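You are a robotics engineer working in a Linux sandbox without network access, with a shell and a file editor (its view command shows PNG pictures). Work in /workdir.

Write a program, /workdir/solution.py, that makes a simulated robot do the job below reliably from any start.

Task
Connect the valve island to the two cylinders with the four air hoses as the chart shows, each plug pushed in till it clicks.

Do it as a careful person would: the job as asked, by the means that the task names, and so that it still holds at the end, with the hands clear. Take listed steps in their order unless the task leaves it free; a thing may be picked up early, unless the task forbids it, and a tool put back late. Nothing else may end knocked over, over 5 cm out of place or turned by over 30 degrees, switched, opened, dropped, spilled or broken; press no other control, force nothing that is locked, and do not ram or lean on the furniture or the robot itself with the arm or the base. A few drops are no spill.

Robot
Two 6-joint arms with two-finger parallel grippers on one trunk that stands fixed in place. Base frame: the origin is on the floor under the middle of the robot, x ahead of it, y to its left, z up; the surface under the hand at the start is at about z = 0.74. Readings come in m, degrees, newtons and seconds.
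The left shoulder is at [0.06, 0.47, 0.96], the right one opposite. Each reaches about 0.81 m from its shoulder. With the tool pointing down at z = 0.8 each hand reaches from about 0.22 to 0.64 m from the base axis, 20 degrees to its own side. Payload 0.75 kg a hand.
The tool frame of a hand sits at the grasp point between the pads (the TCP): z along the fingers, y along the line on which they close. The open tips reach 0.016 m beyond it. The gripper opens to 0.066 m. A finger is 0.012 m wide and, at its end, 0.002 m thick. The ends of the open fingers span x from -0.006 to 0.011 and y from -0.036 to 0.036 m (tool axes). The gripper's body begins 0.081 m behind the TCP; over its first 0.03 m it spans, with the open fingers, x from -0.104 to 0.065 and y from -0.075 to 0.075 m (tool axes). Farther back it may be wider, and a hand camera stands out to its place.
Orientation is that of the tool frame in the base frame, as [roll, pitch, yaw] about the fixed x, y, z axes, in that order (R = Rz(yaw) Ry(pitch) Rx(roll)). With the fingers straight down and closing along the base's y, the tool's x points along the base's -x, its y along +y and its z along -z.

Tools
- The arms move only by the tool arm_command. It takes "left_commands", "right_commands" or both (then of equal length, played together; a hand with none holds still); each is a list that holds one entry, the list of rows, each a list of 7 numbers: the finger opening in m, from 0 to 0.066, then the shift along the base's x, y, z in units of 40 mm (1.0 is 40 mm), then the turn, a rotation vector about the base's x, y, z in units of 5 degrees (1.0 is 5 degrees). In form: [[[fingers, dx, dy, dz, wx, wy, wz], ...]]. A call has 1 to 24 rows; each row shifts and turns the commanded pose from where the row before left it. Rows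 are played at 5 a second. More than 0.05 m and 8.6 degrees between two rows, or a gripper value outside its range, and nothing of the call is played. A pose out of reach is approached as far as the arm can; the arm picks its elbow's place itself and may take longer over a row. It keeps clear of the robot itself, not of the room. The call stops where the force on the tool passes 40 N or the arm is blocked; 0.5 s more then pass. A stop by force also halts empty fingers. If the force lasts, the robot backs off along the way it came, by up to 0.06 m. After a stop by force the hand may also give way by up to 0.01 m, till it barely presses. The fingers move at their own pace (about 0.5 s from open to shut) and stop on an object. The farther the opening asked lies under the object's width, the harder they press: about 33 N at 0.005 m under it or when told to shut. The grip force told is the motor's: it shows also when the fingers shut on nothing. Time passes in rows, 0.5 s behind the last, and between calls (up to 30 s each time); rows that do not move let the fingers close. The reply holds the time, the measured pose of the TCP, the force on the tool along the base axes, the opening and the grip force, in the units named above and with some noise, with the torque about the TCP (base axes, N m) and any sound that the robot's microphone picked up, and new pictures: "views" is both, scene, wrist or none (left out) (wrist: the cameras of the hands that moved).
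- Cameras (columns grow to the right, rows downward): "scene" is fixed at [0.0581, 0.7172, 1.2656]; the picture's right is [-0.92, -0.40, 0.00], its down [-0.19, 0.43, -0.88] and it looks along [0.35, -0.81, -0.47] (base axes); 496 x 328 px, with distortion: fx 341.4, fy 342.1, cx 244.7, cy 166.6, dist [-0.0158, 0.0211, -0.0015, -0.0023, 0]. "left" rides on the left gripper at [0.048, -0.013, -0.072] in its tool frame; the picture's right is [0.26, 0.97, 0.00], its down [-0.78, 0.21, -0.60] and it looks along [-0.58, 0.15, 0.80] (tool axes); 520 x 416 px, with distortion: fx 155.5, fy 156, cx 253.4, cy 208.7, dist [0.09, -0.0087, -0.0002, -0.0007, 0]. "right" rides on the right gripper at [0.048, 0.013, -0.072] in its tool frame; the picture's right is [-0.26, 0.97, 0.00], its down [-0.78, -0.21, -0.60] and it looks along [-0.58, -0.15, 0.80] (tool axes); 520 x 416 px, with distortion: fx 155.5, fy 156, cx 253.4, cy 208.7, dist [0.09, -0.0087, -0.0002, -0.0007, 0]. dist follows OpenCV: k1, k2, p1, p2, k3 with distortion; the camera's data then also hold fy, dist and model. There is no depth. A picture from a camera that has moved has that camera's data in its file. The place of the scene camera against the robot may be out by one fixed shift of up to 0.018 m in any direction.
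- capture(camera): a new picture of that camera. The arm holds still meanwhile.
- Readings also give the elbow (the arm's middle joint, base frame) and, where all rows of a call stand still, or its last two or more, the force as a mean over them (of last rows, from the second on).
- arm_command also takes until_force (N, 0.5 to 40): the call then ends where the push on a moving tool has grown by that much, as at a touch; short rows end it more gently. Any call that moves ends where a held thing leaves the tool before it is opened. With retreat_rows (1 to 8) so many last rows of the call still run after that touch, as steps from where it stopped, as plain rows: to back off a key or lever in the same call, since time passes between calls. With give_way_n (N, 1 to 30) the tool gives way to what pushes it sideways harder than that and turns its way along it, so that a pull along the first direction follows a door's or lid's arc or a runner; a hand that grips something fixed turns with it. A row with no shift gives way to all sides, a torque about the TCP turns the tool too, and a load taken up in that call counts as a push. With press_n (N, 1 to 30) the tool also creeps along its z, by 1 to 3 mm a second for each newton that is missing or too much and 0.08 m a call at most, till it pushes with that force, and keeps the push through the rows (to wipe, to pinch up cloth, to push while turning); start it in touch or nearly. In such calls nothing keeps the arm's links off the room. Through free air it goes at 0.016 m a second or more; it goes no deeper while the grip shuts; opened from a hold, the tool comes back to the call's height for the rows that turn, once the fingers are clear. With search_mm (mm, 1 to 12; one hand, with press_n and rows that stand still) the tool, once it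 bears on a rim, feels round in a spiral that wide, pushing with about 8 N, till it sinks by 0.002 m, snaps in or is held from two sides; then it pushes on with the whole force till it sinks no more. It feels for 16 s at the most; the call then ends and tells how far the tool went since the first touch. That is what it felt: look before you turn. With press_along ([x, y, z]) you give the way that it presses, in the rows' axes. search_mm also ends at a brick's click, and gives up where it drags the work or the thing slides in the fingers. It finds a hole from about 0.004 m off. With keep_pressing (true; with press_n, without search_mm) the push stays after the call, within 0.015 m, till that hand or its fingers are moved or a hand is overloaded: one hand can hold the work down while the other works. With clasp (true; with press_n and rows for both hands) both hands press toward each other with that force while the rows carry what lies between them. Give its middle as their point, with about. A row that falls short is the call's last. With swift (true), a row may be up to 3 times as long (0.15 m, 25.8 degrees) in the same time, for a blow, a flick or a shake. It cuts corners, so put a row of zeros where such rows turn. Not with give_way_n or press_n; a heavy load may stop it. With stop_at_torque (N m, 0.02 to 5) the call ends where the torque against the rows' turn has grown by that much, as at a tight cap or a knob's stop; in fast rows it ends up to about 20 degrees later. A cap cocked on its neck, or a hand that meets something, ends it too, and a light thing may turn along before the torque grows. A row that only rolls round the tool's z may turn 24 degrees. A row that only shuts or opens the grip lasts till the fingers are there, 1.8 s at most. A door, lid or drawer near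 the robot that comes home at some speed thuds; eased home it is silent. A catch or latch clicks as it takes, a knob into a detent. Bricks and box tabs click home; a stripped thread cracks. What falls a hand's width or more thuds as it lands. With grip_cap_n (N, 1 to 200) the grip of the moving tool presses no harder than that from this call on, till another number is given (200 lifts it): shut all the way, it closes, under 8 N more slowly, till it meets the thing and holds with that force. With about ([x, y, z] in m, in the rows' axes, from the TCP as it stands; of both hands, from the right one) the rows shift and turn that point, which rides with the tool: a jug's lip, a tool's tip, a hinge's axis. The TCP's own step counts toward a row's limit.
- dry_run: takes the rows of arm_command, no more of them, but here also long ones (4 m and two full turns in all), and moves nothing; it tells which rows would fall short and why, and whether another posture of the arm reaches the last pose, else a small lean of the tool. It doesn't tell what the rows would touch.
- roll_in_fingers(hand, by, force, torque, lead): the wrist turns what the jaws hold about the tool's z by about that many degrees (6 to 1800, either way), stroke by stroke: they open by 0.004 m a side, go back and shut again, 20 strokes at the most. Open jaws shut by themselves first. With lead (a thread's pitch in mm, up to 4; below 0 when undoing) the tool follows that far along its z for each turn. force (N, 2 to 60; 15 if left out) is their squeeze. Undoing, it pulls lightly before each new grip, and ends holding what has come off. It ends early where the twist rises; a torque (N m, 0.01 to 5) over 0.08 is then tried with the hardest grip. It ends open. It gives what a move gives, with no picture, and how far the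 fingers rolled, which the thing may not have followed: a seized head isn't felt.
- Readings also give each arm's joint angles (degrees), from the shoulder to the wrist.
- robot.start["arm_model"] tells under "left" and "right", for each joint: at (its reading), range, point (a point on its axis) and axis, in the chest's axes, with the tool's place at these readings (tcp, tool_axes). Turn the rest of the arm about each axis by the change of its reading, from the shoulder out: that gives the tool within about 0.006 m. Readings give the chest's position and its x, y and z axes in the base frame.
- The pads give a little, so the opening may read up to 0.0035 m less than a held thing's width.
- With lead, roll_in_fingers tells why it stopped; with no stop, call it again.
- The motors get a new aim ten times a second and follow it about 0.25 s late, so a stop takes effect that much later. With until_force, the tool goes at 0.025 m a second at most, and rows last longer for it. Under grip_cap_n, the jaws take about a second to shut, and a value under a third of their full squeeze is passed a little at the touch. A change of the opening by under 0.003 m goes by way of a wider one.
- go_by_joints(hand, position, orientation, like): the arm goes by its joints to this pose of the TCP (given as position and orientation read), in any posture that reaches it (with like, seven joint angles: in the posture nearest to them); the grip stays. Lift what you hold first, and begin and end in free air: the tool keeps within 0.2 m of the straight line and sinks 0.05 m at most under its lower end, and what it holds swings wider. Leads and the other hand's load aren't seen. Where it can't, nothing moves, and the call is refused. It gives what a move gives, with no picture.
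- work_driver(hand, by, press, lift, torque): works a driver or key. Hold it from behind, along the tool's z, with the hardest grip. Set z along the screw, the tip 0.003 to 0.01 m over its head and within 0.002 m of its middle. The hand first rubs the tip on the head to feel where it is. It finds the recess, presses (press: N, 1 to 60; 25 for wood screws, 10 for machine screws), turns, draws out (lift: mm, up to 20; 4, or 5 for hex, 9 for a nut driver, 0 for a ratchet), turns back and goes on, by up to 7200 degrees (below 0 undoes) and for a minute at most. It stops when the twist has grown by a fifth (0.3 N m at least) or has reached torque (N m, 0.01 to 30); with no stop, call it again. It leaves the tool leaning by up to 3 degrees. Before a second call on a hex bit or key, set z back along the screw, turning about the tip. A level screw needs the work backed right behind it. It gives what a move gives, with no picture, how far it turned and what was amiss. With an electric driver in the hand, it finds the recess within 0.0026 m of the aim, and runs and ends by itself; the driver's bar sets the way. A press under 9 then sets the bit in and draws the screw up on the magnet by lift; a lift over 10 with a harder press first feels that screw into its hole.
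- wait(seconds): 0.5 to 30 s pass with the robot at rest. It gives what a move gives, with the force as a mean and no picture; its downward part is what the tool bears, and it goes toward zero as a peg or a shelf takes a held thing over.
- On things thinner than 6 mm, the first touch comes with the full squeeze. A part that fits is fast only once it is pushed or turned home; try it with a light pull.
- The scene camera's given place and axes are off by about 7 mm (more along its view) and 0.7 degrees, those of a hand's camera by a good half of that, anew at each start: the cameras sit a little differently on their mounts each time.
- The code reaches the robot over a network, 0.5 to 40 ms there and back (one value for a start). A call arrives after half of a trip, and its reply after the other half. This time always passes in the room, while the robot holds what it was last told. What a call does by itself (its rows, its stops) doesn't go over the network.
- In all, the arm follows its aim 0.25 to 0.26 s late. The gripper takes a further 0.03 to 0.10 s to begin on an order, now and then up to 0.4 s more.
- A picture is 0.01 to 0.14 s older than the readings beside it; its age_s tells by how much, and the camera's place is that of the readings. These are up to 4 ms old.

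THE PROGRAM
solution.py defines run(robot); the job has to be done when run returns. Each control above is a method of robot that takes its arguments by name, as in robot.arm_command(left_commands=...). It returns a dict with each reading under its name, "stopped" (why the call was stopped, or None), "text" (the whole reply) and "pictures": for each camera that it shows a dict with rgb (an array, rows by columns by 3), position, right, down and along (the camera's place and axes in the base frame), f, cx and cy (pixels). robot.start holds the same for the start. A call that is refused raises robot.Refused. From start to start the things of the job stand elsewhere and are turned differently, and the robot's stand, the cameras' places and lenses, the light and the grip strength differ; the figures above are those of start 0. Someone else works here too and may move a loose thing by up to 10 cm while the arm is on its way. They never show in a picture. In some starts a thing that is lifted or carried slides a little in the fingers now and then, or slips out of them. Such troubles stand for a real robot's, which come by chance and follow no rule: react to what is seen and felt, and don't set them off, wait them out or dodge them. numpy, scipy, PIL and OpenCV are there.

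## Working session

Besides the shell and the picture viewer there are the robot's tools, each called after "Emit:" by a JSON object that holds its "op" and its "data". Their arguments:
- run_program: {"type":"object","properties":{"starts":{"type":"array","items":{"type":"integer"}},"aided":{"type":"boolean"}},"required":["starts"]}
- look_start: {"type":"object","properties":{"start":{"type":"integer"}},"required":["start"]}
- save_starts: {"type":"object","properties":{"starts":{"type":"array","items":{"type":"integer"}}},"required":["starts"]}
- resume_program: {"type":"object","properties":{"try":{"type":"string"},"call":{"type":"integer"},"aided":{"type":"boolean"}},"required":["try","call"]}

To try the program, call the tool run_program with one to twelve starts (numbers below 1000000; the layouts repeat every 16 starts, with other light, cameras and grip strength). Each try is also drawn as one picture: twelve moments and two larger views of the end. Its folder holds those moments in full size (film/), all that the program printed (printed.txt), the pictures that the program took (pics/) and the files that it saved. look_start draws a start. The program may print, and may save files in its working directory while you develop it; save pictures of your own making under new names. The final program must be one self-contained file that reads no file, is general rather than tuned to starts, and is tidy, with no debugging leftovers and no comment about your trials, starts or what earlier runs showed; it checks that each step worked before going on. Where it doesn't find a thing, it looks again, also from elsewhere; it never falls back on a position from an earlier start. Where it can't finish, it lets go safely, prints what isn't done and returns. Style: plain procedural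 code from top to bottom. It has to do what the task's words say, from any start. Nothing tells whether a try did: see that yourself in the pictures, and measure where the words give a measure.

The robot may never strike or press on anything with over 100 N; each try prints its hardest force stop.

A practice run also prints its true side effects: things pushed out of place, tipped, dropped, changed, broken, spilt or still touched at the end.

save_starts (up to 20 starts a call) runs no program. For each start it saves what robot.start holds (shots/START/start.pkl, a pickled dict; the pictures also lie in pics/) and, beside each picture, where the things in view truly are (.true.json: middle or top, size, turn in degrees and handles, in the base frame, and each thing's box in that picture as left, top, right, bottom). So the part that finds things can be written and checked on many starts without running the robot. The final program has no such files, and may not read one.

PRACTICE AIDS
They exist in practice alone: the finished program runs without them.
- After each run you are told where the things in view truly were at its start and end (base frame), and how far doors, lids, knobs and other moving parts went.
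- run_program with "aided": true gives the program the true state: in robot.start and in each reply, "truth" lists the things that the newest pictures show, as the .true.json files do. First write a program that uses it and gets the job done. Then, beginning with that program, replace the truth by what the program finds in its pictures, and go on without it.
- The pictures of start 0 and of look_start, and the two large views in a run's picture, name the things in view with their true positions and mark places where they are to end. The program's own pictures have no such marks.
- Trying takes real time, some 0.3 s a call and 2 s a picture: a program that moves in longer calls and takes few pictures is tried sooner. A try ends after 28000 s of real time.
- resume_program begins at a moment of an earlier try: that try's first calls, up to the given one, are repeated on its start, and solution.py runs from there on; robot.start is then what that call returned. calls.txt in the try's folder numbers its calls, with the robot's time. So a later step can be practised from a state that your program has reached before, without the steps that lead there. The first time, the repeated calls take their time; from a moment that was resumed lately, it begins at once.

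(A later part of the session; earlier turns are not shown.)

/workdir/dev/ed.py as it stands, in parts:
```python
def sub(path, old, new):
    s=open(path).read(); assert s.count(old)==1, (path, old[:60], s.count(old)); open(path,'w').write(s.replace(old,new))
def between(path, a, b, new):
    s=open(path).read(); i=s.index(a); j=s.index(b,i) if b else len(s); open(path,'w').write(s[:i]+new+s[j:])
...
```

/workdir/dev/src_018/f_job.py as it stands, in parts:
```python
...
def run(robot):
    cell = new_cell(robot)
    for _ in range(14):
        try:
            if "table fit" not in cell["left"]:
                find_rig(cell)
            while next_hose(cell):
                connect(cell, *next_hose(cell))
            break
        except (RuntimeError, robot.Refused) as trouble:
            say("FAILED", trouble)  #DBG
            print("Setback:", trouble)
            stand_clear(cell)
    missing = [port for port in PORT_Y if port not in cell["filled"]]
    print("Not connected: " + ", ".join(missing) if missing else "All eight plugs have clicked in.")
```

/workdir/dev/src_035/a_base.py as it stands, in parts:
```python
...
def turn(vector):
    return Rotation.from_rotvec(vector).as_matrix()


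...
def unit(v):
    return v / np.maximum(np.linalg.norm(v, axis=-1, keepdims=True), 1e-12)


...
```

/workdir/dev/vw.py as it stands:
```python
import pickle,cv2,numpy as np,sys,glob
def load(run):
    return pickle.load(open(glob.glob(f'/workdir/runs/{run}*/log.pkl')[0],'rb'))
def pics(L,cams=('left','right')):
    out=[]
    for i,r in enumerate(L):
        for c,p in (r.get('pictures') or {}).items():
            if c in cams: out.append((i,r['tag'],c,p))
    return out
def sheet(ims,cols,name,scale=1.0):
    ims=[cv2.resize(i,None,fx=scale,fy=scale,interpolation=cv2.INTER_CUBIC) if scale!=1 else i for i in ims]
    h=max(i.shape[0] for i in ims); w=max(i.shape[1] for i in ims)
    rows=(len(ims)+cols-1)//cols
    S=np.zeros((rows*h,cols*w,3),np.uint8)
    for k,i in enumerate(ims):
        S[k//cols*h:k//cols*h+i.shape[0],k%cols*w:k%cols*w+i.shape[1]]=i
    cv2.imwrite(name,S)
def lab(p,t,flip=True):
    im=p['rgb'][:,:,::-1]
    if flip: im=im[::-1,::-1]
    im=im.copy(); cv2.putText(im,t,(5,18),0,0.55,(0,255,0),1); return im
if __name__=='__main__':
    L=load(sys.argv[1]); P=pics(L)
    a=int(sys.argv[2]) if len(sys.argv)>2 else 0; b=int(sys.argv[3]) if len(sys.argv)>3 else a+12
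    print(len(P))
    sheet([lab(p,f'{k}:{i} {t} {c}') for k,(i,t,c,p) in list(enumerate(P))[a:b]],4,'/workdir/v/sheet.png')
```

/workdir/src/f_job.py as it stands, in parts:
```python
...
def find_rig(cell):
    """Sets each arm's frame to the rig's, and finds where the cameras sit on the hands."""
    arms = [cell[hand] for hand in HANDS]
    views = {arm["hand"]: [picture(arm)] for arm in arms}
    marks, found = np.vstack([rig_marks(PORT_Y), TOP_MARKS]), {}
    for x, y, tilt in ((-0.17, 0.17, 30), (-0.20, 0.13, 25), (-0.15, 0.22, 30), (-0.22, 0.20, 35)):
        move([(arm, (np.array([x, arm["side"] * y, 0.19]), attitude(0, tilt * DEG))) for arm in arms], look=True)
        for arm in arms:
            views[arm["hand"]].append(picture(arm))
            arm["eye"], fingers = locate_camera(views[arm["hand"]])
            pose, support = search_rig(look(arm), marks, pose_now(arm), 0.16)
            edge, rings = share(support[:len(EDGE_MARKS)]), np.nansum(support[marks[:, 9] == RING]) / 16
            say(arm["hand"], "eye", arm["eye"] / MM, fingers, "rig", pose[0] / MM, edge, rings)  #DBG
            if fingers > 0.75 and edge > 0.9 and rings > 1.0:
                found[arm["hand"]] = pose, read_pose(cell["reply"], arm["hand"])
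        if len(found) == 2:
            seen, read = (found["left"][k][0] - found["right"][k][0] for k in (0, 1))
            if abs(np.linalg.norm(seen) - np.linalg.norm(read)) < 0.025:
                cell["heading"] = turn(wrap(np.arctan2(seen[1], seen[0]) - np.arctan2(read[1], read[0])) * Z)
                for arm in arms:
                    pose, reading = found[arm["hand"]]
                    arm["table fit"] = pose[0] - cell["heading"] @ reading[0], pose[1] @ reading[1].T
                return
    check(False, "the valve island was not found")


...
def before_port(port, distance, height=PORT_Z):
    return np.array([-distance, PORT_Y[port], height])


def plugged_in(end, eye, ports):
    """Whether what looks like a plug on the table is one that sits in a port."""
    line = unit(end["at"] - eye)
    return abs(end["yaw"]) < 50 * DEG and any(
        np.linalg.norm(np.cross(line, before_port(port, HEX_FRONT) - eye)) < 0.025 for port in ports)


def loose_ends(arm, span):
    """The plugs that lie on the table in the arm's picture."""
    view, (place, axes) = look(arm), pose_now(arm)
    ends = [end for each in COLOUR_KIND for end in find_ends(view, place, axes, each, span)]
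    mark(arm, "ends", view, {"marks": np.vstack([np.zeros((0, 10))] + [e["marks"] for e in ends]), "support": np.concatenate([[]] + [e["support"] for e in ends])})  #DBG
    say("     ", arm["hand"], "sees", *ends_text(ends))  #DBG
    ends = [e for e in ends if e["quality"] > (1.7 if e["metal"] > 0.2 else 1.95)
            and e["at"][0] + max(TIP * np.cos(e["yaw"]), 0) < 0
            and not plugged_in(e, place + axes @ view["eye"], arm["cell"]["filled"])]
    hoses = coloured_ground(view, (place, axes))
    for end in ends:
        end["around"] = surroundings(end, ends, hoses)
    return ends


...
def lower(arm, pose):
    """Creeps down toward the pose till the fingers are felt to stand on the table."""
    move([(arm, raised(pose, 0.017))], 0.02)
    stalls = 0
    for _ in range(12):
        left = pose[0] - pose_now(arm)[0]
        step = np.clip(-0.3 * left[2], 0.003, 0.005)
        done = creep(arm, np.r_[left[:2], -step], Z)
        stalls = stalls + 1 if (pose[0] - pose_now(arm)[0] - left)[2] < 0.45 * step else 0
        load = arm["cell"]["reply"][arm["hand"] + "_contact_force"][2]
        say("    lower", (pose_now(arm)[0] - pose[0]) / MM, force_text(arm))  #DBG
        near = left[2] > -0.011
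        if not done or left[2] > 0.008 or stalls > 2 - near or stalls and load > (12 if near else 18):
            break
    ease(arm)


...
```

```bash
cd /workdir; sed -n 430,600p src/f_job.py; cat src/e_arm.py
```

```text
            continue
        move([(arm, facing(arm, mouth - 0.016 * X))], 0.005)
        joints = joints_now(arm)
        creep_to(arm, mouth - 0.012 * X)
        creep_to(arm, mouth - 0.008 * X, look=True)
        if sight_rig(arm, port, [0]):
            say("  seen", (tip_now(arm) - before_port(port, 0)) / MM, true_tip(arm, port))  #DBG
            creep_to(arm, mouth - 0.005 * X)
            learn_sag(arm, joints)
            for depth in (-0.0025, 0, 0.0025):
                creep_to(arm, mouth + depth * X)
            return
    check(False, "the port " + port + " was not made out")


def push(arm, mouth, pushes, deepest=0.03):
    """Pushes harder and harder till the plug snaps in; returns how deep its tip seems to be."""
    cell = arm["cell"]
    for force, run_on in pushes:
        depth = (tip_now(arm) - mouth)[0]
        if cell["snapped"] or cell["reply"]["stopped"] or depth > deepest:
            break
        move([(arm, facing(arm, mouth + (depth + run_on) * X))], 0.004, push=force)
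        say("   push", force, (tip_now(arm) - mouth) / MM, force_text(arm), grip_width(arm), cell["snapped"])  #DBG
    return (tip_now(arm) - mouth)[0]


def grip_boot(arm, mouth, gap):
    """Grips a plug that sticks in its port anew by the boot, where the fingers bear on the hexagon's shoulder."""
    ease(arm)
    set_grip(arm, 0.026)
    heading = np.array([-np.cos(TILT), 0, np.sin(TILT)])
    bearing = np.array([FINGER_X - 0.007, 0, FINGER_END - 0.010])
    arm["plug"]["pose"] = bearing + (gap - HEX_REAR) * heading, upright(heading)
    for short in (0.012, 0.005):
        move([(arm, facing(arm, mouth + (CATCH_DEPTH - short) * X))], 0.005)
    for short in (0.002, 0, 0):
        creep_to(arm, mouth + (CATCH_DEPTH - short) * X)
    set_grip(arm, 0.0)
    say("  boot", (tip_now(arm) - mouth) / MM, grip_width(arm))  #DBG


def push_home(arm, mouth):
    """Pushes a plug that is in the bore past the catch, by the boot if it slides in the fingers."""
    cell = arm["cell"]
    push(arm, mouth, PUSHES[3:], min(0.013, free_depth(arm) - 0.0005))
    for gap in (0.002, 0.005, 0.002):
        if not cell["snapped"]:
            grip_boot(arm, mouth, gap)
            push(arm, mouth, PUSHES[2:])
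    if cell["snapped"] and not cell["reply"]["stopped"]:
        move([(arm, facing(arm, mouth + ((tip_now(arm) - mouth)[0] + 0.002) * X))], 0.004, push=15)
        say("   seat", (tip_now(arm) - mouth) / MM, force_text(arm))  #DBG


def plug_in(arm, port):
    """Puts the held plug into its port, trying a little to each side where it meets the rim."""
    cell, error = arm["cell"], np.zeros(3)
    draw_back(arm)
    arm["shift"], arm["lean"] = arm["port fit"]
    for dy, dz in ((0, -0.3), (0, 0.5), (0, -1.5), (1.3, -0.3), (-1.3, -0.3), (0, 1.7)):
        move([(arm, facing(arm, before_port(port, 0.07, 0.055), 20 * DEG))], 0.02, look=True)
        measure_plug(arm)
        mouth, cell["snapped"] = before_port(port, 0) + error + np.array([0, dy, dz]) * MM, False
        say(" try", port, dy, dz, "error", error / MM, "roll", arm["roll"] / DEG)  #DBG
        line_up(arm, port, mouth)
        touch = (tip_now(arm) - mouth)[0]
        depth = push(arm, mouth, PUSHES[:2])
        if depth > min(0.003, touch + 0.0015):
            depth = push(arm, mouth, PUSHES[2:3])
        if cell["snapped"] or depth > max(0.005, touch + 0.0033):
            push_home(arm, mouth)
        else:
            # The camera misjudges along its line of sight, and the place of the face tells by how much.
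            place, axes = pose_now(arm)
            sight = tip_now(arm) - place - axes @ arm["eye"]
            error = np.clip(mouth[0] + depth + 0.0008, -0.005, 0.005) * sight / sight[0]
        ease(arm)
        if cell["snapped"]:
            cell["filled"].append(port)
            cell["snapped"] = False
            say("RESULT", port)  #DBG
            let_go(arm)
            return
        move([(arm, facing(arm, mouth - 0.015 * X))], 0.005, push=0)
    check(False, "the plug did not go into " + port)


# ---------------------------------------------------------------- the job

SETBACKS = 24           # in all, before the program gives up


def step_aside(arm):
    arm["shift"], arm["lean"] = arm["table fit"]
    move([(arm, over_table(arm, -0.15, 0.33))], push=0)


def stand_clear(cell):
    """Lays down whatever is held and lifts both hands away from the work."""
    for arm in (cell[hand] for hand in HANDS):
        try:
            if arm["plug"] and holding(arm):
                arm["shift"], arm["lean"] = arm["table fit"]
                draw_back(arm)
                move([(arm, over_berth(arm, 0.06))], 0.02)
                put_down(arm)
        except (RuntimeError, cell["robot"].Refused) as trouble:
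            print("While laying a plug down:", trouble)
        ease(arm)
        let_go(arm)
        if "table fit" in arm:
            step_aside(arm)


def connect(cell, colour, port):
    """Finds the plug for a port, picks it up and plugs it in."""
    arm, other = (cell[hand] for hand in (HANDS if PORT_Y[port] > 0 else HANDS[::-1]))
    for each in (other, arm) if cell["filled"] else (other,):
        if cell["setbacks"] % 3 < 2:
            bring_forward(each)
    if abs(PORT_Y[port]) < 0.1:
        end = draw_out(other, arm, colour)
    else:
        ends = survey(arm, lambda e: e["colour"] == colour, 1, [(-0.14, 0.38)])
        check(ends, "the " + colour + " plug for " + port + " was not found")
        end = ends[0]
    sight_port(arm, port)
    take(arm, end)
    plug_in(arm, port)
    step_aside(arm)
    snapshot(cell, port)  #DBG


def run(robot):
    cell = new_cell(robot)
    steps = [(colour, valve) for colour, valve, _ in CHART]
    steps += sorted(((colour, port) for colour, _, port in CHART), key=lambda step: abs(PORT_Y[step[1]]))
    for _ in range(SETBACKS):
        try:
            if "table fit" not in cell["left"]:
                find_rig(cell)
            for colour, port in steps:
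                if port not in cell["filled"]:
                    connect(cell, colour, port)
                    cell["setbacks"] = 0
            break
        except (RuntimeError, robot.Refused) as trouble:
            say("FAILED", trouble)  #DBG
            print("Setback:", trouble)
            cell["setbacks"] += 1
            stand_clear(cell)
            snapshot(cell, "fail")  #DBG
    missing = [port for port in PORT_Y if port not in cell["filled"]]
    print("Not connected: " + ", ".join(missing) if missing else "All eight plugs have clicked in.")


# ---------------------------------------------------------------- moving the arms
# Goals are true poses of the tool in the rig's frame.  Each arm keeps what its camera last
# told about the error of its readings: a shift of the place and a lean of the axes.

JOINTS = [0, 1, 3, 4, 5, 6]
DEAD_BAND = np.array([0.06, 0.7, 0.28, 0.06, 0.06, 0.05]) * DEG     # friction, to either side
STIFFNESS = np.array([64, 156, 315, 37, 100, 8.0])                  # N m per radian
MOST_LAG = 0.065        # an aim farther from the tool counts as a blocked arm
WIDE = 0.066


def new_cell(robot):
    cell = {"robot": robot, "reply": robot.start, "heading": np.eye(3), "filled": [], "setbacks": 0,
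            "snapped": False}
    for hand in HANDS:
        cell[hand] = {"cell": cell, "hand": hand, "side": SIDE[hand], "model": robot.start["arm_model"][hand],
                      "aim": read_pose(robot.start, hand), "grip": WIDE, "sag": np.zeros(6),
                      "shift": -np.array([0.5, 0, TABLE]), "lean": np.eye(3), "eye": None, "plug": None,
                      "thinnest": 0.0}
    return cell


def forward(arm, joints):
    """The tool's pose in the base frame and its Jacobian."""
    model, reply = arm["model"], arm["cell"]["reply"]
    axes, place = np.array(reply["chest axes"]).T, np.array(reply["chest position"])
    lines = []
    for angle, k in zip(joints, JOINTS):
        axis, point = unit(np.array(model["axis"][k])), np.array(model["point"][k])
        lines.append((axes @ axis, axes @ point + place))
        step = turn(axis * (angle - model["at"][k] * DEG))
        place, axes = place + axes @ (point - step @ point), axes @ step
    place = place + axes @ model["tcp"]
    axes = Rotation.from_matrix(axes @ np.array(model["tool_axes"]).T).as_matrix()
    directions, points = np.array(lines).transpose(1, 0, 2)
    return (place, axes), np.c_[np.cross(directions, place - points), directions].T


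def inverse(arm, pose, joints):
    """Joint angles for a pose in the base frame, reached from the given ones."""
    for _ in range(40):
        (place, axes), jacobian = forward(arm, joints)
        error = np.r_[pose[0] - place, turn_between(axes, pose[1])]
        if np.abs(error).max() < 1e-6:
            break
        step = np.linalg.solve(jacobian.T @ jacobian + 1e-5 * np.eye(6), jacobian.T @ error)
        joints = joints + step * min(1, 0.25 / np.abs(step).max())
        joints[2] = max(joints[2], 5 * DEG)
    return joints


def joints_now(arm):
    reply = arm["cell"]["reply"]
    return inverse(arm, read_pose(reply, arm["hand"]), np.array(reply[arm["hand"] + "_joint angles"])[JOINTS] * DEG)


def joints_for(arm, pose):
    reading = arm["cell"]["heading"].T @ (pose[0] - arm["shift"]), arm["lean"].T @ pose[1]
    return inverse(arm, reading, joints_now(arm))


def pose_now(arm):
    place, axes = read_pose(arm["cell"]["reply"], arm["hand"])
    return arm["cell"]["heading"] @ place + arm["shift"], arm["lean"] @ axes


def set_pose_now(arm, pose):
    place, axes = read_pose(arm["cell"]["reply"], arm["hand"])
    arm["shift"], arm["lean"] = pose[0] - arm["cell"]["heading"] @ place, pose[1] @ axes.T


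def grip_width(arm):
    return arm["cell"]["reply"][arm["hand"] + "_grip_width"]


def holding(arm):
    return arm["grip"] == 0 and arm["thinnest"] < grip_width(arm) < 0.0185


def resting_aim(arm):
    """The aim at which the arm stays where it is without pushing."""
    return forward(arm, joints_now(arm) + arm["sag"])[0]


def way_to(arm, aim):
    """The shift and the turn from the arm's aim to a new one, in the units of a row."""
    way = np.r_[aim[0] - arm["aim"][0], turn_between(arm["aim"][1], aim[1])]
    return way / np.repeat([0.04, 5 * DEG], 3)


def in_reach(arm, pose):
    row = [0.03] + way_to(arm, forward(arm, joints_for(arm, pose) + arm["sag"])[0]).tolist()
    reply = arm["cell"]["robot"].dry_run(**{arm["hand"] + "_commands": [[row]]})
    return arm["hand"] + " hand would fall short" not in reply


def play(legs, step=0.03, still=1, look=False, free=True):
    """Takes each arm's aim in a straight line to a new one, with the fingers at arm["grip"]."""
    cell, rows, told = legs[0][0]["cell"], {}, ""
    ways = [way_to(arm, aim) for arm, aim in legs]
    count = max(int(max(np.linalg.norm(w[:3]) * 0.04 / step, np.linalg.norm(w[3:]) / 1.4)) + 1 for w in ways)
    for (arm, _), way in zip(legs, ways):
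        rows[arm["hand"] + "_commands"] = ([[arm["grip"]] + (way / count).tolist()] * count
                                           + [[arm["grip"]] + [0.0] * 6] * still)
    for first in range(0, count + still, 24):
        views = {"views": "wrist"} if look and first + 24 >= count + still else {}
        cell["reply"] = cell["robot"].arm_command(
            **{name: [part[first:first + 24]] for name, part in rows.items()}, **views)
        record(cell)  #DBG
        told += cell["reply"]["text"]
        if cell["reply"]["stopped"]:
            say("stopped:", cell["reply"]["stopped"])  #DBG
            break
    cell["snapped"] |= "snap" in told
    for arm, aim in legs:
        if cell["reply"]["stopped"]:
            arm["aim"] = resting_aim(arm) if free else read_pose(cell["reply"], arm["hand"])
        elif arm["hand"] + " hand out of reach" not in told:
            arm["aim"] = aim
        elif count > 1:
            arm["aim"] = resting_aim(arm)
    LOG[-1]["aims"] = {h: cell[h]["aim"] for h in HANDS}  #DBG
    if "out of reach" in told: say("SHORT", count)  #DBG
    return not cell["reply"]["stopped"]


def learn_sag(arm, before):
    """Takes the joints' sag from how far they lag behind their aim after a free move from before."""
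    now = joints_now(arm)
    went, lag = now - before, inverse(arm, arm["aim"], now) - now
    rate = np.interp(np.abs(went), [0.11 * DEG, 0.12 * DEG, 1.5 * DEG], [0, 0.5, 1])
    sag = arm["sag"] + rate * (lag - np.sign(went) * DEAD_BAND - arm["sag"])
    arm["sag"] = np.clip(np.clip(sag, lag - 1.2 * DEAD_BAND, lag + 1.2 * DEAD_BAND), -6 * DEG, 6 * DEG)


def check_hold(arm):
    check(arm["grip"] > 0 or holding(arm) or arm["cell"]["snapped"], "the plug slipped out of the fingers")


def move(legs, step=0.03, look=False, push=None):
    """Moves arms to poses, allowing for sag and friction.

    Push is a force along the rig's x; without one the way has to be free.
    """
    aims, starts = [], [joints_now(arm) for arm, _ in legs]
    for (arm, pose), now in zip(legs, starts):
        goal = joints_for(arm, pose)
        aim = goal + arm["sag"] + np.sign(goal - now) * DEAD_BAND
        if push:
            jacobian = forward(arm, goal)[1][:3]
            bend = arm["cell"]["heading"][0] @ jacobian / STIFFNESS
            aim += bend * min(push, MOST_LAG / np.linalg.norm(jacobian @ bend))
        aims.append((arm, forward(arm, aim)[0]))
    done = play(aims, step, look=look, free=push is None)
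    for (arm, _), before in zip(legs, starts):
        check_hold(arm)
        if push is None:
            check(done, "the arm was stopped on its way")
            learn_sag(arm, before)


def creep(arm, shift, way, look=False):
    """A short shift with no turn in it, since turns jolt the tool; across the way it is damped."""
    shift = arm["cell"]["heading"].T @ (0.7 * shift + 0.3 * (shift @ way) * way)
    done = play([(arm, (arm["aim"][0] + shift, arm["aim"][1]))], 0.004, look=look)
    check_hold(arm)
    return done


def ease(arm):
    """Takes any push off the tool."""
    play([(arm, resting_aim(arm))], 0.006, free=False)


def set_grip(arm, opening):
    arm["grip"] = opening
    for _ in range(2):
        if play([(arm, arm["aim"])], still=4, free=False):
            break


def picture(arm):
    """The arm's picture: the one that came with the last move, else a new one."""
    cell, hand = arm["cell"], arm["hand"]
    if hand not in (cell["reply"].get("pictures") or {}):
        cell["reply"] = dict(cell["reply"], pictures=cell["robot"].capture(camera=hand)["pictures"])
        record(cell, True)  #DBG
    return make_view(cell["reply"], hand)


def look(arm):
    view = dict(picture(arm), eye=arm["eye"])
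    hide_fingers(view)
    return view
```

```bash
cd /workdir; cat src/c_see.py src/d_plug.py; cat dev/dbg.py dev/T.py
```

```text
# ---------------------------------------------------------------- the fingers

FINGER_X = 0.0025       # middle of a finger along the tool's x
FINGER_END = 0.016      # its end along the tool's z
# Sections of a finger: height above its end, front, rear, inner and outer face.
FINGER_SECTIONS = MM * np.array([(0, -5, 5, 0.5, 1), (39, -17.5, 13.2, 3, 18), (56, -23, 18, 5.5, 21),
                                 (67.5, -28.5, 28, 7, 22.5), (95, -22, 12.5, 10, 25.5)])
# The ends of a finger's front edge, as far up as it can meet the face of a port.
FINGER_FRONT = np.array([[FINGER_X - 0.005, 0, FINGER_END], [FINGER_X - 0.0224, 0, FINGER_END - 0.05]])


def finger_marks(opening):
    marks, run = [], 0.028
    for side in (1, -1):
        front = np.array([FINGER_X - 0.005, side * opening / 2, FINGER_END])
        rear = front + 0.010 * X
        outer = rear + side * 0.001 * Y
        marks += [segment(front, rear, 8, Z, DARK)[1:-1],
                  segment(front, front + run * np.array([-0.32, side * 0.08, -1]), 16, -X, DARK)[1:],
                  segment(outer, outer + run * np.array([0.21, side * 0.405, -1]), 16,
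                          X + 0.3 * side * Y, DARK)[1:]]
    return np.vstack(marks)


def locate_camera(views):
    """Where the camera truly sits on its hand, from the open fingers in several pictures, and how sure that is."""
    view = dict(views[0], grey=np.max([v["grey"] for v in views], axis=0))
    marks, grasp_point = finger_marks(view["opening"]), np.array([FINGER_X, 0, FINGER_END - 0.005])

    def outline(v):
        return placed(marks, grasp_point - turn(v[3:]) @ grasp_point - v[:3], turn(v[3:]))

    shifts = lattice(*[np.arange(-16, 17, 2) * MM] * 3)
    likely = shifts[np.argsort(-contrast(view, marks, marks[:, :3] - shifts[:, None], 2))[:30]]
    fits = [fit_outline(view, outline, np.r_[shift, 0, 0, 0], np.zeros(6), np.repeat([6 * MM, 0.5 * DEG], 3),
                        (4, 2, 1.5, 1.5)) for shift in likely]
    values, support = max(fits, key=lambda f: share(f[1]))
    return view["eye"] + values[:3], share(support)


def hide(view, sections):
    """Strikes a solid off the picture; it is given as a chain of convex sections in the tool's frame."""
    pixels = (project(view, sections) * 16).astype(np.int32)
    for pair in zip(pixels, pixels[1:]):
        cv2.fillConvexPoly(view["clear"], cv2.convexHull(np.vstack(pair)), 0, cv2.LINE_8, 4)


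def hide_fingers(view):
    steps = np.arange(0, len(FINGER_SECTIONS) - 0.99, 0.5)
    sections = np.array([np.interp(steps, np.arange(len(column)), column) for column in FINGER_SECTIONS.T]).T
    for side in (1, -1):
        hide(view, np.array([lattice(FINGER_X + np.linspace(front, rear, 3),
                                     side * (view["opening"] / 2 + np.linspace(inner, outer, 3)),
                                     [FINGER_END - up]) for up, front, rear, inner, outer in sections]))
    view["clear"] = cv2.erode(view["clear"], np.ones((3, 3), np.uint8))


# ---------------------------------------------------------------- the rig

PLATE_FRONT, PLATE_BACK, PLATE_END, PLATE_TOP = -0.004, 0.108, 0.469, 0.010
BLOCK_TOP = 0.080
BLOCKS = [(0.0, 0.095)] + [(y, 0.0198) for y in PORT_Y.values() if abs(y) > 0.1]   # middle, half width
RING_X, RING_RADIUS = -0.0015, 0.00725


def port_centre(name):
    return np.array([RING_X, PORT_Y[name], PORT_Z])


def ring_marks(name, count):
    angle = np.arange(count) * 2 * np.pi / count
    outward = np.c_[np.zeros(count), np.cos(angle), np.sin(angle)]
    return np.c_[port_centre(name) + RING_RADIUS * outward, np.cross(X, outward), outward,
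                 np.full(count, RING)]


def block_marks():
    """The feet and sides of the blocks, and the ends of the plate."""
    marks = []
    for y, half in BLOCKS:
        marks.append(segment((0, y - half, PLATE_TOP), (0, y + half, PLATE_TOP), int(half / 0.005), Z, DARK))
        marks += [segment((0, y + k * half, PLATE_TOP), (0, y + k * half, BLOCK_TOP), 10, k * Y, STEP)
                  for k in (1, -1)]
    for k in (1, -1):
        corner = (PLATE_BACK, k * PLATE_END, PLATE_TOP)
        marks += [segment((PLATE_FRONT, k * PLATE_END, PLATE_TOP), corner, 8, k * Y, DARK),
                  segment((PLATE_BACK, k * 0.41, PLATE_TOP), corner, 4, X + Z, DARK)]
    return np.vstack(marks)


EDGE_MARKS = segment((PLATE_FRONT, -PLATE_END, 0), (PLATE_FRONT, PLATE_END, 0), 120, -X - Z, DARK)
# The top edges are rounded and seem to shift with the light, so they serve for rough fits only.
TOP_MARKS = np.vstack([segment((0, y - half, BLOCK_TOP), (0, y + half, BLOCK_TOP), 16, Z, STEP)
                       for y, half in BLOCKS])


def rig_marks(ports):
    return np.vstack([EDGE_MARKS, block_marks()] + [ring_marks(name, 16) for name in ports])


def share(support, fewest=12):
    """How much of these marks, as far as they are in sight, was found."""
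    return np.nansum(support) / max(np.isfinite(support).sum(), fewest)


def seen_from(marks, place, axes):
    """Marks of the rig's frame in the frame of a tool that stands at place with these axes."""
    return np.c_[(marks[:, :3] - place) @ axes, marks[:, 3:6] @ axes, marks[:, 6:9] @ axes, marks[:, 9]]


def refine_in_rig(view, marks, start, prior, spread, reaches):
    """The tool's place and axes in the rig's frame, and the support of each mark."""
    values = np.r_[start[0], turn_between(prior[1], start[1])]
    values, support = fit_outline(
        view, lambda v: seen_from(marks, v[:3], turn(v[3:]) @ prior[1]), values,
        np.r_[prior[0], 0, 0, 0], np.array(spread), reaches)
    return (values[:3], turn(values[3:]) @ prior[1]), support


def best_in_rig(view, marks, guesses, spread):
    """The best of the fits from several guesses, each good to so many metres and radians."""
    fits = [refine_in_rig(view, marks, guess, guess, np.repeat(spread, 3), (5, 3, 2, 1.5)) for guess in guesses]
    return max(fits, key=lambda f: np.nansum(f[1]))


def look_alikes(pose, centre):
    """Poses swung about a port, from which its ring and the plate's edge look nearly the same."""
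    poses = []
    for pitch, sway in lattice([0, -2.5, 2.5], [0, -2.5, 2.5]):
        swing = turn((pitch * Y + sway * unit(X + Z)) * DEG)
        poses.append((centre + swing @ (pose[0] - centre) + 0.0025 * pitch * unit(X - Z), swing @ pose[1]))
    return poses


def search_rig(view, marks, prior, slack):
    """Finds the plate's front edge, then the rings above it; slack is how far off the prior may be."""
    place, axes = prior
    trials = lattice(np.arange(-1, 1.001, 0.02) * (0.7 * slack + 0.15 * np.hypot(place[0], place[2])),
                     np.arange(-15, 15.1, 1.0) * DEG)
    turns = Rotation.from_rotvec(trials[:, 1:] * Z).as_matrix() @ axes
    moved = (EDGE_MARKS[::2, :3] - place - trials[:, :1, None] * X) @ turns
    _, normal, _, _ = responses(view, seen_from(EDGE_MARKS[::2], place, axes), 1)
    pixels = project(view, moved)
    inside, outside = (sample(view["grey"], pixels + k * normal) for k in (-2, 2))
    far = np.minimum(outside, sample(view["grey"], pixels + 7 * normal))
    seen = in_sight(view, pixels)
    best = (np.clip((far - inside) / (far + inside + 10), -0.1, 0.45) * seen).sum(1).argmax()
    start = (place + trials[best, 0] * X, turns[best])
    start, _ = refine_in_rig(view, EDGE_MARKS, start, start, [0.01, 1e-4, 1e-4, 1e-3, 1e-3, 0.05], (4, 2))

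    # Each lean of the hand puts that edge elsewhere on the table; the rings tell which is right.
    eye = view["eye"]
    ends = unit(seen_from(segment((PLATE_FRONT, start[0][1] - 0.1, 0), (PLATE_FRONT, start[0][1] + 0.1, 0), 2, Z, DARK), *start)[:, :3] - eye)
    blue = cv2.GaussianBlur(view["blue"], (0, 0), 1.5)
    rings = np.array([ring_marks(name, 6)[:, :3] for name in PORT_Y])
    centres = rings.mean(1, keepdims=True)
    spots = np.concatenate([rings, centres + 2.2 * (rings - centres)], axis=1)
    slides = np.arange(-slack, slack, 0.002)
    found = []
    for lean in lattice(np.arange(-9, 9.1, 1.5) * DEG, np.arange(-9, 9.1, 1.5) * DEG, [0]):
        tool = turn(lean) @ start[1]
        lines, origin = ends @ tool.T, tool @ eye + place[2] * Z
        near, far = origin - lines * (origin[2] / lines[:, 2:])
        square = turn(np.arctan2(far[0] - near[0], far[1] - near[1]) * Z)
        at = np.array([PLATE_FRONT - (square @ near)[0], place[1], place[2]])
        moved = (spots - at - slides[:, None, None, None] * Y) @ (square @ tool)
        pixels = project(view, moved)
        colour = sample(blue, pixels)
        score = np.clip(np.minimum(colour[..., :6].mean(-1), 2 * colour[..., :6].min(-1) - colour[..., 6:].min(-1))
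                        - colour[..., 6:].mean(-1), 0, 0.05)
        score = (np.sqrt(score) * in_sight(view, pixels[..., 0, :])).sum(1)
        found.append((score.max(), at + slides[score.argmax()] * Y, square @ tool))
    found.sort(key=lambda f: -f[0])
    spread = [slack / 2 + 0.002] * 2 + [0.003] + [0.07] * 3
    fits = [refine_in_rig(view, marks, f[1:], prior, spread, (5, 3, 2, 1.5)) for f in found[:4]]
    return max(fits, key=lambda f: np.nansum(f[1]))



# ---------------------------------------------------------------- plugs
# A plug's own frame: the origin in its middle, x toward the nipple, a flat of the hexagon up.

TIP, HEX_FRONT, HEX_REAR, HEX_CORNER, HEX_FLAT = 0.024, 0.010, -0.012, 0.009, 0.0078
BOOT = [(-0.024, 0), (-0.024, 0.0045), (-0.020, 0.0066), (HEX_REAR, 0.0066), (HEX_REAR, 0)]
NIPPLE = [(HEX_FRONT, 0), (HEX_FRONT, 0.003), (0.0225, 0.003), (TIP, 0.002), (TIP, 0)]
HEXAGON = np.array([turn(k * 60 * DEG * X) @ Y for k in range(7)])
COLOUR_KIND = {"blue": BLUE, "yellow": YELLOW}


def turned_outline(profile, eye, kind):
    """Silhouette marks of a convex turned shape; the profile lists (x, radius) back to front."""
    profile = np.array(profile)
    runs = np.diff(profile, axis=0)
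    slopes = np.arctan2(-runs[:, 1], runs[:, 0])
    across = np.hypot(eye[1], eye[2])
    spots = []
    for corner, run, slope in zip(profile, runs, slopes):
        count = int(run[0] / 0.002)
        for x, radius in corner + (np.arange(count)[:, None] + 0.5) / max(count, 1) * run:
            height = (radius - np.tan(slope) * (eye[0] - x)) / across
            if abs(height) < 1:
                spots += [(x, radius, slope, k * np.arccos(height)) for k in (1, -1)]
    for (x, radius), low, high in zip(profile[1:-1], slopes[:-1], slopes[1:]):
        for angle in (np.arange(24) + 0.5) * np.pi / 12:
            slope = np.arctan((radius - across * np.cos(angle)) / (eye[0] - x))
            if low <= slope <= high:
                spots.append((x, radius, slope, angle))
    x, radius, slope, angle = np.array(spots).T[:, :, None]
    up = unit(eye * [0, 1, 1])
    radial = np.cos(angle) * up + np.sin(angle) * np.cross(X, up)
    points, outward = x * X + radius * radial, np.sin(slope) * X + np.cos(slope) * radial
    return np.c_[points, unit(np.cross(outward, eye - points)), outward, np.full(len(points), kind)]


def off_axis(marks, eye, x):
    """How far from the plug's axis the sight line to each mark passes the plane at x."""
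    part = (x - marks[:, :1]) / (eye[0] - marks[:, :1])
    crossing = marks[:, :3] + part * (eye - marks[:, :3])
    return np.where(part[:, 0] >= 0, np.hypot(crossing[:, 1], crossing[:, 2]), np.inf)


def plug_marks(colour, eye):
    """The edges of a plug that show from the eye, both in the plug's frame."""
    boot, nipple = turned_outline(BOOT, eye, COLOUR_KIND[colour]), turned_outline(NIPPLE, eye, STEP)
    beside_hose = np.abs(boot[:, :3] @ unit(np.cross(X, eye))) > 0.004
    before_hexagon = (eye[0] < HEX_REAR) | (off_axis(boot, eye, HEX_REAR) > HEX_CORNER)
    marks = [boot[(beside_hose | (boot[:, 0] == HEX_REAR)) & before_hexagon],
             nipple[off_axis(nipple, eye, HEX_FRONT) > HEX_CORNER]]
    corners = HEX_CORNER * HEXAGON
    normals = unit(corners[:-1] + corners[1:])
    facing = normals @ eye > HEX_FLAT + 0.12 * np.linalg.norm(eye)
    for i in range(6):
        if facing[i] or facing[i - 1]:
            marks.append(segment(corners[i] + HEX_REAR * X, corners[i] + HEX_FRONT * X, 8,
                                 unit(corners[i]), STEP))
        if facing[i]:
            marks.append(segment(corners[i] + HEX_FRONT * X, corners[i + 1] + HEX_FRONT * X, 5,
                                 X + normals[i], STEP))
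    return np.vstack(marks)


def placed(marks, place, axes):
    return np.c_[marks[:, :3] @ axes.T + place, marks[:, 3:6] @ axes.T, marks[:, 6:9] @ axes.T, marks[:, 9]]


def fit_plug(view, colour, start, prior, spread, reaches):
    """Fits a plug in the tool's frame; spread is along and about the prior's axes."""
    def pose(v):
        return prior[0] + prior[1] @ v[:3], prior[1] @ turn(v[3:])

    values = np.r_[(start[0] - prior[0]) @ prior[1], turn_between(np.eye(3), prior[1].T @ start[1])]
    for part in (reaches[:-2], reaches[-2:]):
        place, axes = pose(values)
        marks = plug_marks(colour, (view["eye"] - place) @ axes)
        values, support = fit_outline(view, lambda v: placed(marks, *pose(v)), values, np.zeros(6),
                                      np.array(spread), part)
    metal, support = marks[:, 9] == STEP, np.nan_to_num(support)
    return {"colour": colour, "pose": pose(values), "boot": share(support[~metal], 1),
            "marks": placed(marks, *pose(values)), "support": support,  #DBG
            "metal": share(support[metal]), "tip": support[marks[:, 0] > 0.02].sum() / 8}


# Spots around the middle of a boot, in mm along and across: boot, hose, hexagon, bare mat.
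END_SPOTS = np.array([(2, 0), (1, 4.5), (1, -4.5), (-2, 4.5), (-2, -4.5), (-4, 0), (-12, 0), (-20, 0),
                      (8, 0), (12, 0), (16, 0), (22, 0), (9, 5), (9, -5),
                      (0, 12), (0, -12), (-14, 8), (-14, -8)]) * MM


def distinct(ends, gap=0.013):
    """Of sightings that share a boot, only the best; the best come first."""
    kept = []
    for end in sorted(ends, key=lambda e: -e["quality"]):
        boot = end["at"][:2] - 0.016 * turn(end["yaw"] * Z)[:2, 0]
        if all(np.linalg.norm(boot - other) > gap for _, other in kept):
            kept.append((end, boot))
    return [end for end, _ in kept]


def find_ends(view, place, axes, colour, span):
    """Loose plugs in a picture taken with the tool at this place and these axes in the rig's frame."""
    cell = 1.5 * MM
    steps = np.arange(-span, span, cell)
    ground = (lattice(steps, steps, [HEX_FLAT]) + place * [1, 1, 0]).reshape(len(steps), -1, 3)
    local = (ground - place) @ axes
    pixels = project(view, local)
    seen = (in_sight(view, pixels) & (unit(local - view["eye"]) @ axes[2] < -0.45)).astype(np.float32)
    paints = {each: np.clip((sample(view[each], pixels) - 0.05) / 0.17, 0, 1) * seen for each in COLOUR_KIND}
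    paint = paints[colour]
    spots = np.argwhere(cv2.blur(paint, (5, 5)) > 0.55)
    if not len(spots):
        return []
    yaws = np.arange(36) * 10 * DEG
    cos, sin = np.cos(yaws)[:, None], np.sin(yaws)[:, None]
    along, across = END_SPOTS.T / cell
    where = spots[:, None, None, ::-1] + np.stack([sin * along + cos * across, cos * along - sin * across], -1)
    tint, bare = sample(paint, where), sample(np.maximum(*paints.values()), where[..., 8:14, :])
    score = (0.25 * (tint[..., :6].mean(-1) + tint[..., :6].min(-1) + tint[..., 6:8].mean(-1) + tint[..., 6:8].max(-1))
             - bare.mean(-1) - 0.5 * np.minimum(tint[..., 14::2].mean(-1), tint[..., 15::2].mean(-1))
             - 3 * (1 - sample(seen, where).mean(-1)))
    ends = []
    while score.max() > 0.6:
        i, k = np.unravel_index(score.argmax(), score.shape)
        shape = score[i, k]
        score[np.outer(np.linalg.norm(spots - spots[i], axis=1) * cell < 0.010, np.cos(yaws - yaws[k]) > 0.5)] = 0
        boot, close = ground[tuple(spots[i])], place[2] < 0.075
        sight = boot - place - axes @ view["eye"]
        fits = []
        # A plug lies nose down where its hose arches over another.
        for turned, dip, error in lattice(np.array([0, -10, 10, -20, 20]) * DEG, np.array([0, 14]) * DEG,
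                                          [0, -0.005, 0.005] if close else [0]):
            lying, lift = turn((yaws[k] + turned) * Z) @ turn(dip * Y), 0.026 * np.sin(dip) + error
            guess = (boot + lift * sight / sight[2] + 0.016 * lying[:, 0] - place) @ axes, axes.T @ lying
            spread = [0.005, 0.005, 0.006, 0.2, 0.08, 0.2] if close else [0.005, 0.005, 0.001, 0.02, 0.02, 0.2]
            fit = fit_plug(view, colour, guess, guess, spread, (7, 4, 3, 2, 1.5)[not close:])
            fits.append((fit["boot"] + fit["metal"] - 0.3 * dip, fit))
        end = max(fits, key=lambda f: f[0])[1]
        heading = axes @ end["pose"][1][:, 0]
        end.update(at=place + axes @ end["pose"][0], yaw=np.arctan2(heading[1], heading[0]),
                   dip=-np.arcsin(heading[2]), quality=shape + end["boot"] + end["metal"])
        ends.append(end)
    return distinct(ends)


# ---- development only
import pickle, time, traceback
np.set_printoptions(precision=1, suppress=True, linewidth=220)
LOG, LINES, LIMIT, SETBACKS = [], [], 1000, 10
def record(cell, shot=False):
    r = cell["reply"]
    if not shot and len(LOG) > LIMIT: raise KeyError("call limit")
    LOG.append(dict(r, shot=shot, tag="", aims={h: cell[h]["aim"] for h in HANDS}, sag={h: cell[h]["sag"].copy() for h in HANDS}, marks=[]))
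def say(*a):
    LINES.append("[%d] " % len(LOG) + " ".join("%.3g" % x if isinstance(x, float) else str(x) for x in a))
def mark(arm, tag, view, what):
    LOG[-1]["marks"].append(dict(what, tag=tag, hand=arm["hand"], eye=view["eye"], now=pose_now(arm), plug=arm["plug"]))
def snapshot(cell, name):
    r = cell["robot"].capture(camera="scene")
    cv2.imwrite("s_%03d_%s.png" % (len(LOG), name.replace(" ", "")), np.asarray(r["pictures"]["scene"]["rgb"])[:, :, ::-1])
    open("trace.txt", "w").write("\n".join(LINES) + "\n")
def true_tip(arm, port):
    r = arm["cell"]["reply"]
    if arm["hand"] not in (r.get("pictures") or {}) or "truth" not in r: return ""
    p = read_pose(r, arm["hand"])[0]
    ps = [t for t in r["truth"] if t["name"] == "hose plug"]
    if not ps: return ""
    t = min(ps, key=lambda t: np.linalg.norm(t["centre"] - p))
    y, e = np.radians(t["yaw"]), np.radians(t["tilt"] - 90)
    tip = np.array(t["centre"]) + 0.024 * np.array([-np.sin(y) * np.cos(e), np.cos(y) * np.cos(e), np.sin(e)])
    return "TRUE %s yaw %d pitch %d" % ((tip - [0, PORT_Y[port], 0.788]) / MM, t["yaw"] + 90, t["tilt"] - 90)
def held_text(arm):
    p = arm["plug"]; m, f = p["pose"]
    return "%s tilt %.1f yaw %.1f roll %.0f boot %.2f metal %.2f tip %.2f w %.1f" % (m / MM, np.degrees(np.arcsin(f[2, 0])), np.degrees(np.arcsin(f[1, 0])), np.degrees(np.arctan2(-f[1, 2], f[1, 1])), p["boot"], p["metal"], p["tip"], grip_width(arm) / MM)
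def ends_text(ends):
    return ["%s(%d %d %.1f y%d q%.1f m%.1f)" % (e["colour"][0], *(e["at"] / MM), e["yaw"] / DEG, e["quality"], e["metal"]) for e in ends]
def force_text(arm):
    return "F" + str(np.array(arm["cell"]["reply"][arm["hand"] + "_contact_force"]).round().astype(int))
_run = run
def run(robot):
    t = time.time()
    try:
        _run(robot)
    except Exception:
        LINES.append(traceback.format_exc()); print(LINES[-1][-600:])
    finally:
        open("trace.txt", "w").write("\n".join(LINES) + "\n")
        pickle.dump([dict(robot.start, tag="start", marks=[])] + LOG, open("log.pkl", "wb"))
        print("calls", len(LOG), "real %d s" % (time.time() - t))
import sys,glob,pickle,os
sys.path.insert(0,'/workdir/dev')
from vw import sheet
for f in sorted(glob.glob('/workdir/src/[a-z]_*.py')): exec(compile(''.join(l if not l.rstrip().endswith('#DBG') else '\n' for l in open(f)),f,'exec'))
np.set_printoptions(precision=2,suppress=True,linewidth=200)
def log(run,s=None):
    g=sorted(glob.glob(f'/workdir/runs/{run}_start{"*" if s is None else s}/log.pkl'))[0]; return pickle.load(open(g,'rb'))
def survey(s): return log('01[45]',s)
def show(view,marks=None,sup=None,box=None,s=2,g=0.7,text='',pts=None):
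    im=view['lens']['rgb'][::-1,::-1,::-1]; H,W=im.shape[:2]
    x0,y0,x1,y1=box or (0,0,W,H)
    im=(255*(im[y0:y1,x0:x1]/255.)**g).astype(np.uint8)
    im=cv2.resize(im,None,fx=s,fy=s,interpolation=cv2.INTER_CUBIC)
    def P(p): return (int(round(((W-1-p[0]-x0+.5)*s-.5)*16)),int(round(((H-1-p[1]-y0+.5)*s-.5)*16)))
    if marks is not None:
        for i,p in enumerate(project(view,marks[:,:3])):
            c=(0,255,0) if sup is None else (255,0,255) if np.isnan(sup[i]) else (0,int(255*min(1,sup[i]*1.5)),int(255*(1-sup[i])))
            cv2.circle(im,P(p),16 if s<3 else 20,c,-1,cv2.LINE_AA,4)
    if pts is not None:
        for p in pts: cv2.circle(im,P(p),64,(0,0,255),1,cv2.LINE_AA,4)
    cv2.putText(im,text,(4,14),0,.45,(0,255,255),1); return im
def marked(L,tags=None,lo=0,hi=9999):
    for i,r in enumerate(L):
        for m in r.get('marks',[]):
            if (tags is None or m['tag'] in tags) and lo<=i<=hi:
                v=make_view(r,m['hand']); v['eye']=m['eye']; hide_fingers(v); yield i,m,v
def draw(i,m,v,box=None,s=1,bare=False):
    if 'marks' in m: mk,su=m['marks'],m['support']
    elif 'support' in m: mk,su=seen_from(RIG_MARKS,*m['pose']),m['support']
    else: mk=su=None
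    return show(v,None if bare else mk,su,box=box,s=s,text=f"{i} {m['tag']} {m['hand']}")

class FakeRobot: pass
def fake(L,i=0):
    r=FakeRobot(); r.start=L[0]; c=new_cell(r); c['reply']=L[i]; return c
```

```bash
cd /workdir; ls dev | head -120; ls runs | tail -30; head -5 runs/036_start262/calls.txt; sed -n 625,640p runs/036_start262/calls.txt; cat dev/tr.py; cat dev/t50.py; cat dev/ss.py
```

```text
T.py
ba0.pkl
ba0.py
ba1.py
br.sh
build.sh
carve.py
carve2.py
chain.pkl
chain_old.pkl
close.pkl
close2.pkl
dbg.py
depths.py
e1.py
e10.py
e11.py
e2.py
e3.py
e4.py
e5.py
e6.py
e7.py
e8.py
e9.py
ed.py
edge.py
ends.pkl
endsresa.pkl
endsresb.pkl
endsresc.pkl
endsresd.pkl
endsrese.pkl
eyes.pkl
fine.py
fing.pkl
fing.py
geo.py
grid.py
held.pkl
held_fits.pkl
heldfits.pkl
hyst.py
hyst2.py
hyst3.py
k1.py
k2.py
k3.py
kin.py
lags.pkl
latch.py
lay.py
lib0.py
light.npy
mk_chain.py
mk_fing.py
mk_held.py
model0.py
ports.pkl
qstat.npy
qstat.py
rig.pkl
seen.py
sm.py
src_018
src_020
src_023
src_026
src_027
src_028b
src_035
ss.py
stiff.py
stiff2.py
stiff3.py
t1.py
t10.py
t11.py
t12.py
t13.py
t14.py
t2.py
t20.py
t21.py
t22.py
t23.py
t24.py
t25.py
t26.py
t27.py
t28.py
t29.py
t3.py
t30.py
t31.py
t32.py
t33.py
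t34.py
t35.py
t36.py
t37.py
t38.py
t4.py
t40.py
t41.py
t42.py
t43.py
t5.py
t50.py
t51.py
t52.py
t53.py
t54.py
t55.py
t56.py
t57.py
t6.py
t60.py
t61.py
t62.py
029_start58
029_start62
029_start63
029_start64
029_start72
029_start76
029_start77
029_start78
035_start109
035_start111
035_start118
035_start147
035_start173
035_start175
035_start177
035_start191
035_start199
035_start58
036_start208
036_start217
036_start226
036_start235
036_start244
036_start253
036_start262
036_start271
036_start280
036_start289
036_start298
036_start303
1 2.0 s arm_command
2 5.1 s arm_command
3 6.0 s dry_run
4 6.0 s dry_run
5 6.0 s dry_run
625 906.5 s arm_command
626 907.6 s arm_command
627 909.1 s arm_command
628 910.8 s arm_command
629 912.3 s arm_command
630 913.6 s arm_command
631 915.2 s arm_command
632 915.2 s capture
633 916.2 s arm_command
634 917.7 s arm_command
635 919.2 s arm_command
636 920.8 s arm_command
637 924.1 s arm_command
638 927.6 s arm_command
639 931.4 s arm_command
640 937.5 s arm_command
# tr.py run start lo hi [maxlen]: trace with weak detections dropped
import sys,re
a=sys.argv; lo,hi=int(a[3]),int(a[4]); skip=a[5].split(',') if len(a)>5 else []
for l in open(f'/workdir/runs/{a[1]}_start{a[2]}/trace.txt'):
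    m=re.match(r'\[(\d+)\]',l)
    if m and lo<=int(m[1])<=hi and not any(k in l for k in skip):
        l=re.sub(r' [by]\([^)]*q(0\.\d|1\.[0-5]) m[^)]*\)','',l.rstrip()); l=re.sub(r' +',' ',l).replace('[ ','[').replace(' ]',']')
        l=l.replace('(the readings are from after the stop); the commanded pose is now the measured one','').replace('the force on the tool passed its limit at','')
        print(l[:230])
from T import *
run,s=sys.argv[1],int(sys.argv[2]); idx=[int(a) for a in sys.argv[3].split(',')]; tag=sys.argv[4].split(',')
box=eval(sys.argv[5]) if len(sys.argv)>5 else None; sc=int(sys.argv[6]) if len(sys.argv)>6 else 1; cols=int(sys.argv[7]) if len(sys.argv)>7 else 3
L=log(run,s); ims=[]
for i,m,v in marked(L,tag,min(idx),max(idx)):
    if i in idx:
        ims.append(draw(i,m,v,box,sc))
        if len(sys.argv)>8: ims.append(draw(i,m,v,box,sc,True))
sheet(ims,cols,'/workdir/v/a.png')
# ss.py run start[,start..] [filter] [cols]: scene snapshots
import sys,glob,cv2,numpy as np
sys.path.insert(0,'/workdir/dev')
from vw import sheet
a=sys.argv[1:]+['','']
ims=[]
for s in a[1].split(','):
    for f in sorted(glob.glob(f'/workdir/runs/{a[0]}_start{s}/s_*.png')):
        if any(k in f.split('/')[-1] for k in a[2].split(',')):
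            im=cv2.imread(f)[60:,40:400]; im=(255*(im/255.)**0.75).astype(np.uint8)
            cv2.putText(im,s+' '+f.split('/')[-1][2:-4],(4,14),0,.45,(0,255,255),1); ims.append(im)
sheet(ims,int(a[3] or 4),'/workdir/v/b.png')
```

```bash
cd /workdir; cp -r src dev/src_036; cat > /tmp/e1.py <<'EOF'
exec(open('/workdir/dev/ed.py').read())
sub(F,"rings > 1.0:","rings > 0.6:")
between(F,"def plugged_in(","def loose_ends(",'''def boot_of(end):
    return end["at"] - 0.016 * turn(end["yaw"] * Z) @ X


def plugged_in(end, eye, ports):
    """Whether what looks like a plug on the table is one that sits in a port."""
    line = unit(boot_of(end) - eye)
    return any(np.linalg.norm(np.cross(line, before_port(port, 0.026) - eye)) < 0.018 for port in ports)


''')
sub(F,'''        near = left[2] > -0.011
        if not done or left[2] > 0.008 or stalls > 2 - near or stalls and load > (12 if near else 18):
''','''        if not done or left[2] > 0.008 or stalls and load > max(7, (16 if left[2] > -0.011 else 22) - 4 * stalls):
''')
sub(F,"    for _ in range(12):\n        left","    for _ in range(14):\n        left")
EOF
python /tmp/e1.py; grep -n "distinct" -A8 src/d_plug.py | head -14
```

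```text
92:def distinct(ends, gap=0.013):
93-    """Of sightings that share a boot, only the best; the best come first."""
94-    kept = []
95-    for end in sorted(ends, key=lambda e: -e["quality"]):
96-        boot = end["at"][:2] - 0.016 * turn(end["yaw"] * Z)[:2, 0]
97-        if all(np.linalg.norm(boot - other) > gap for _, other in kept):
98-            kept.append((end, boot))
99-    return [end for end, _ in kept]
100-
--
144:    return distinct(ends)
```

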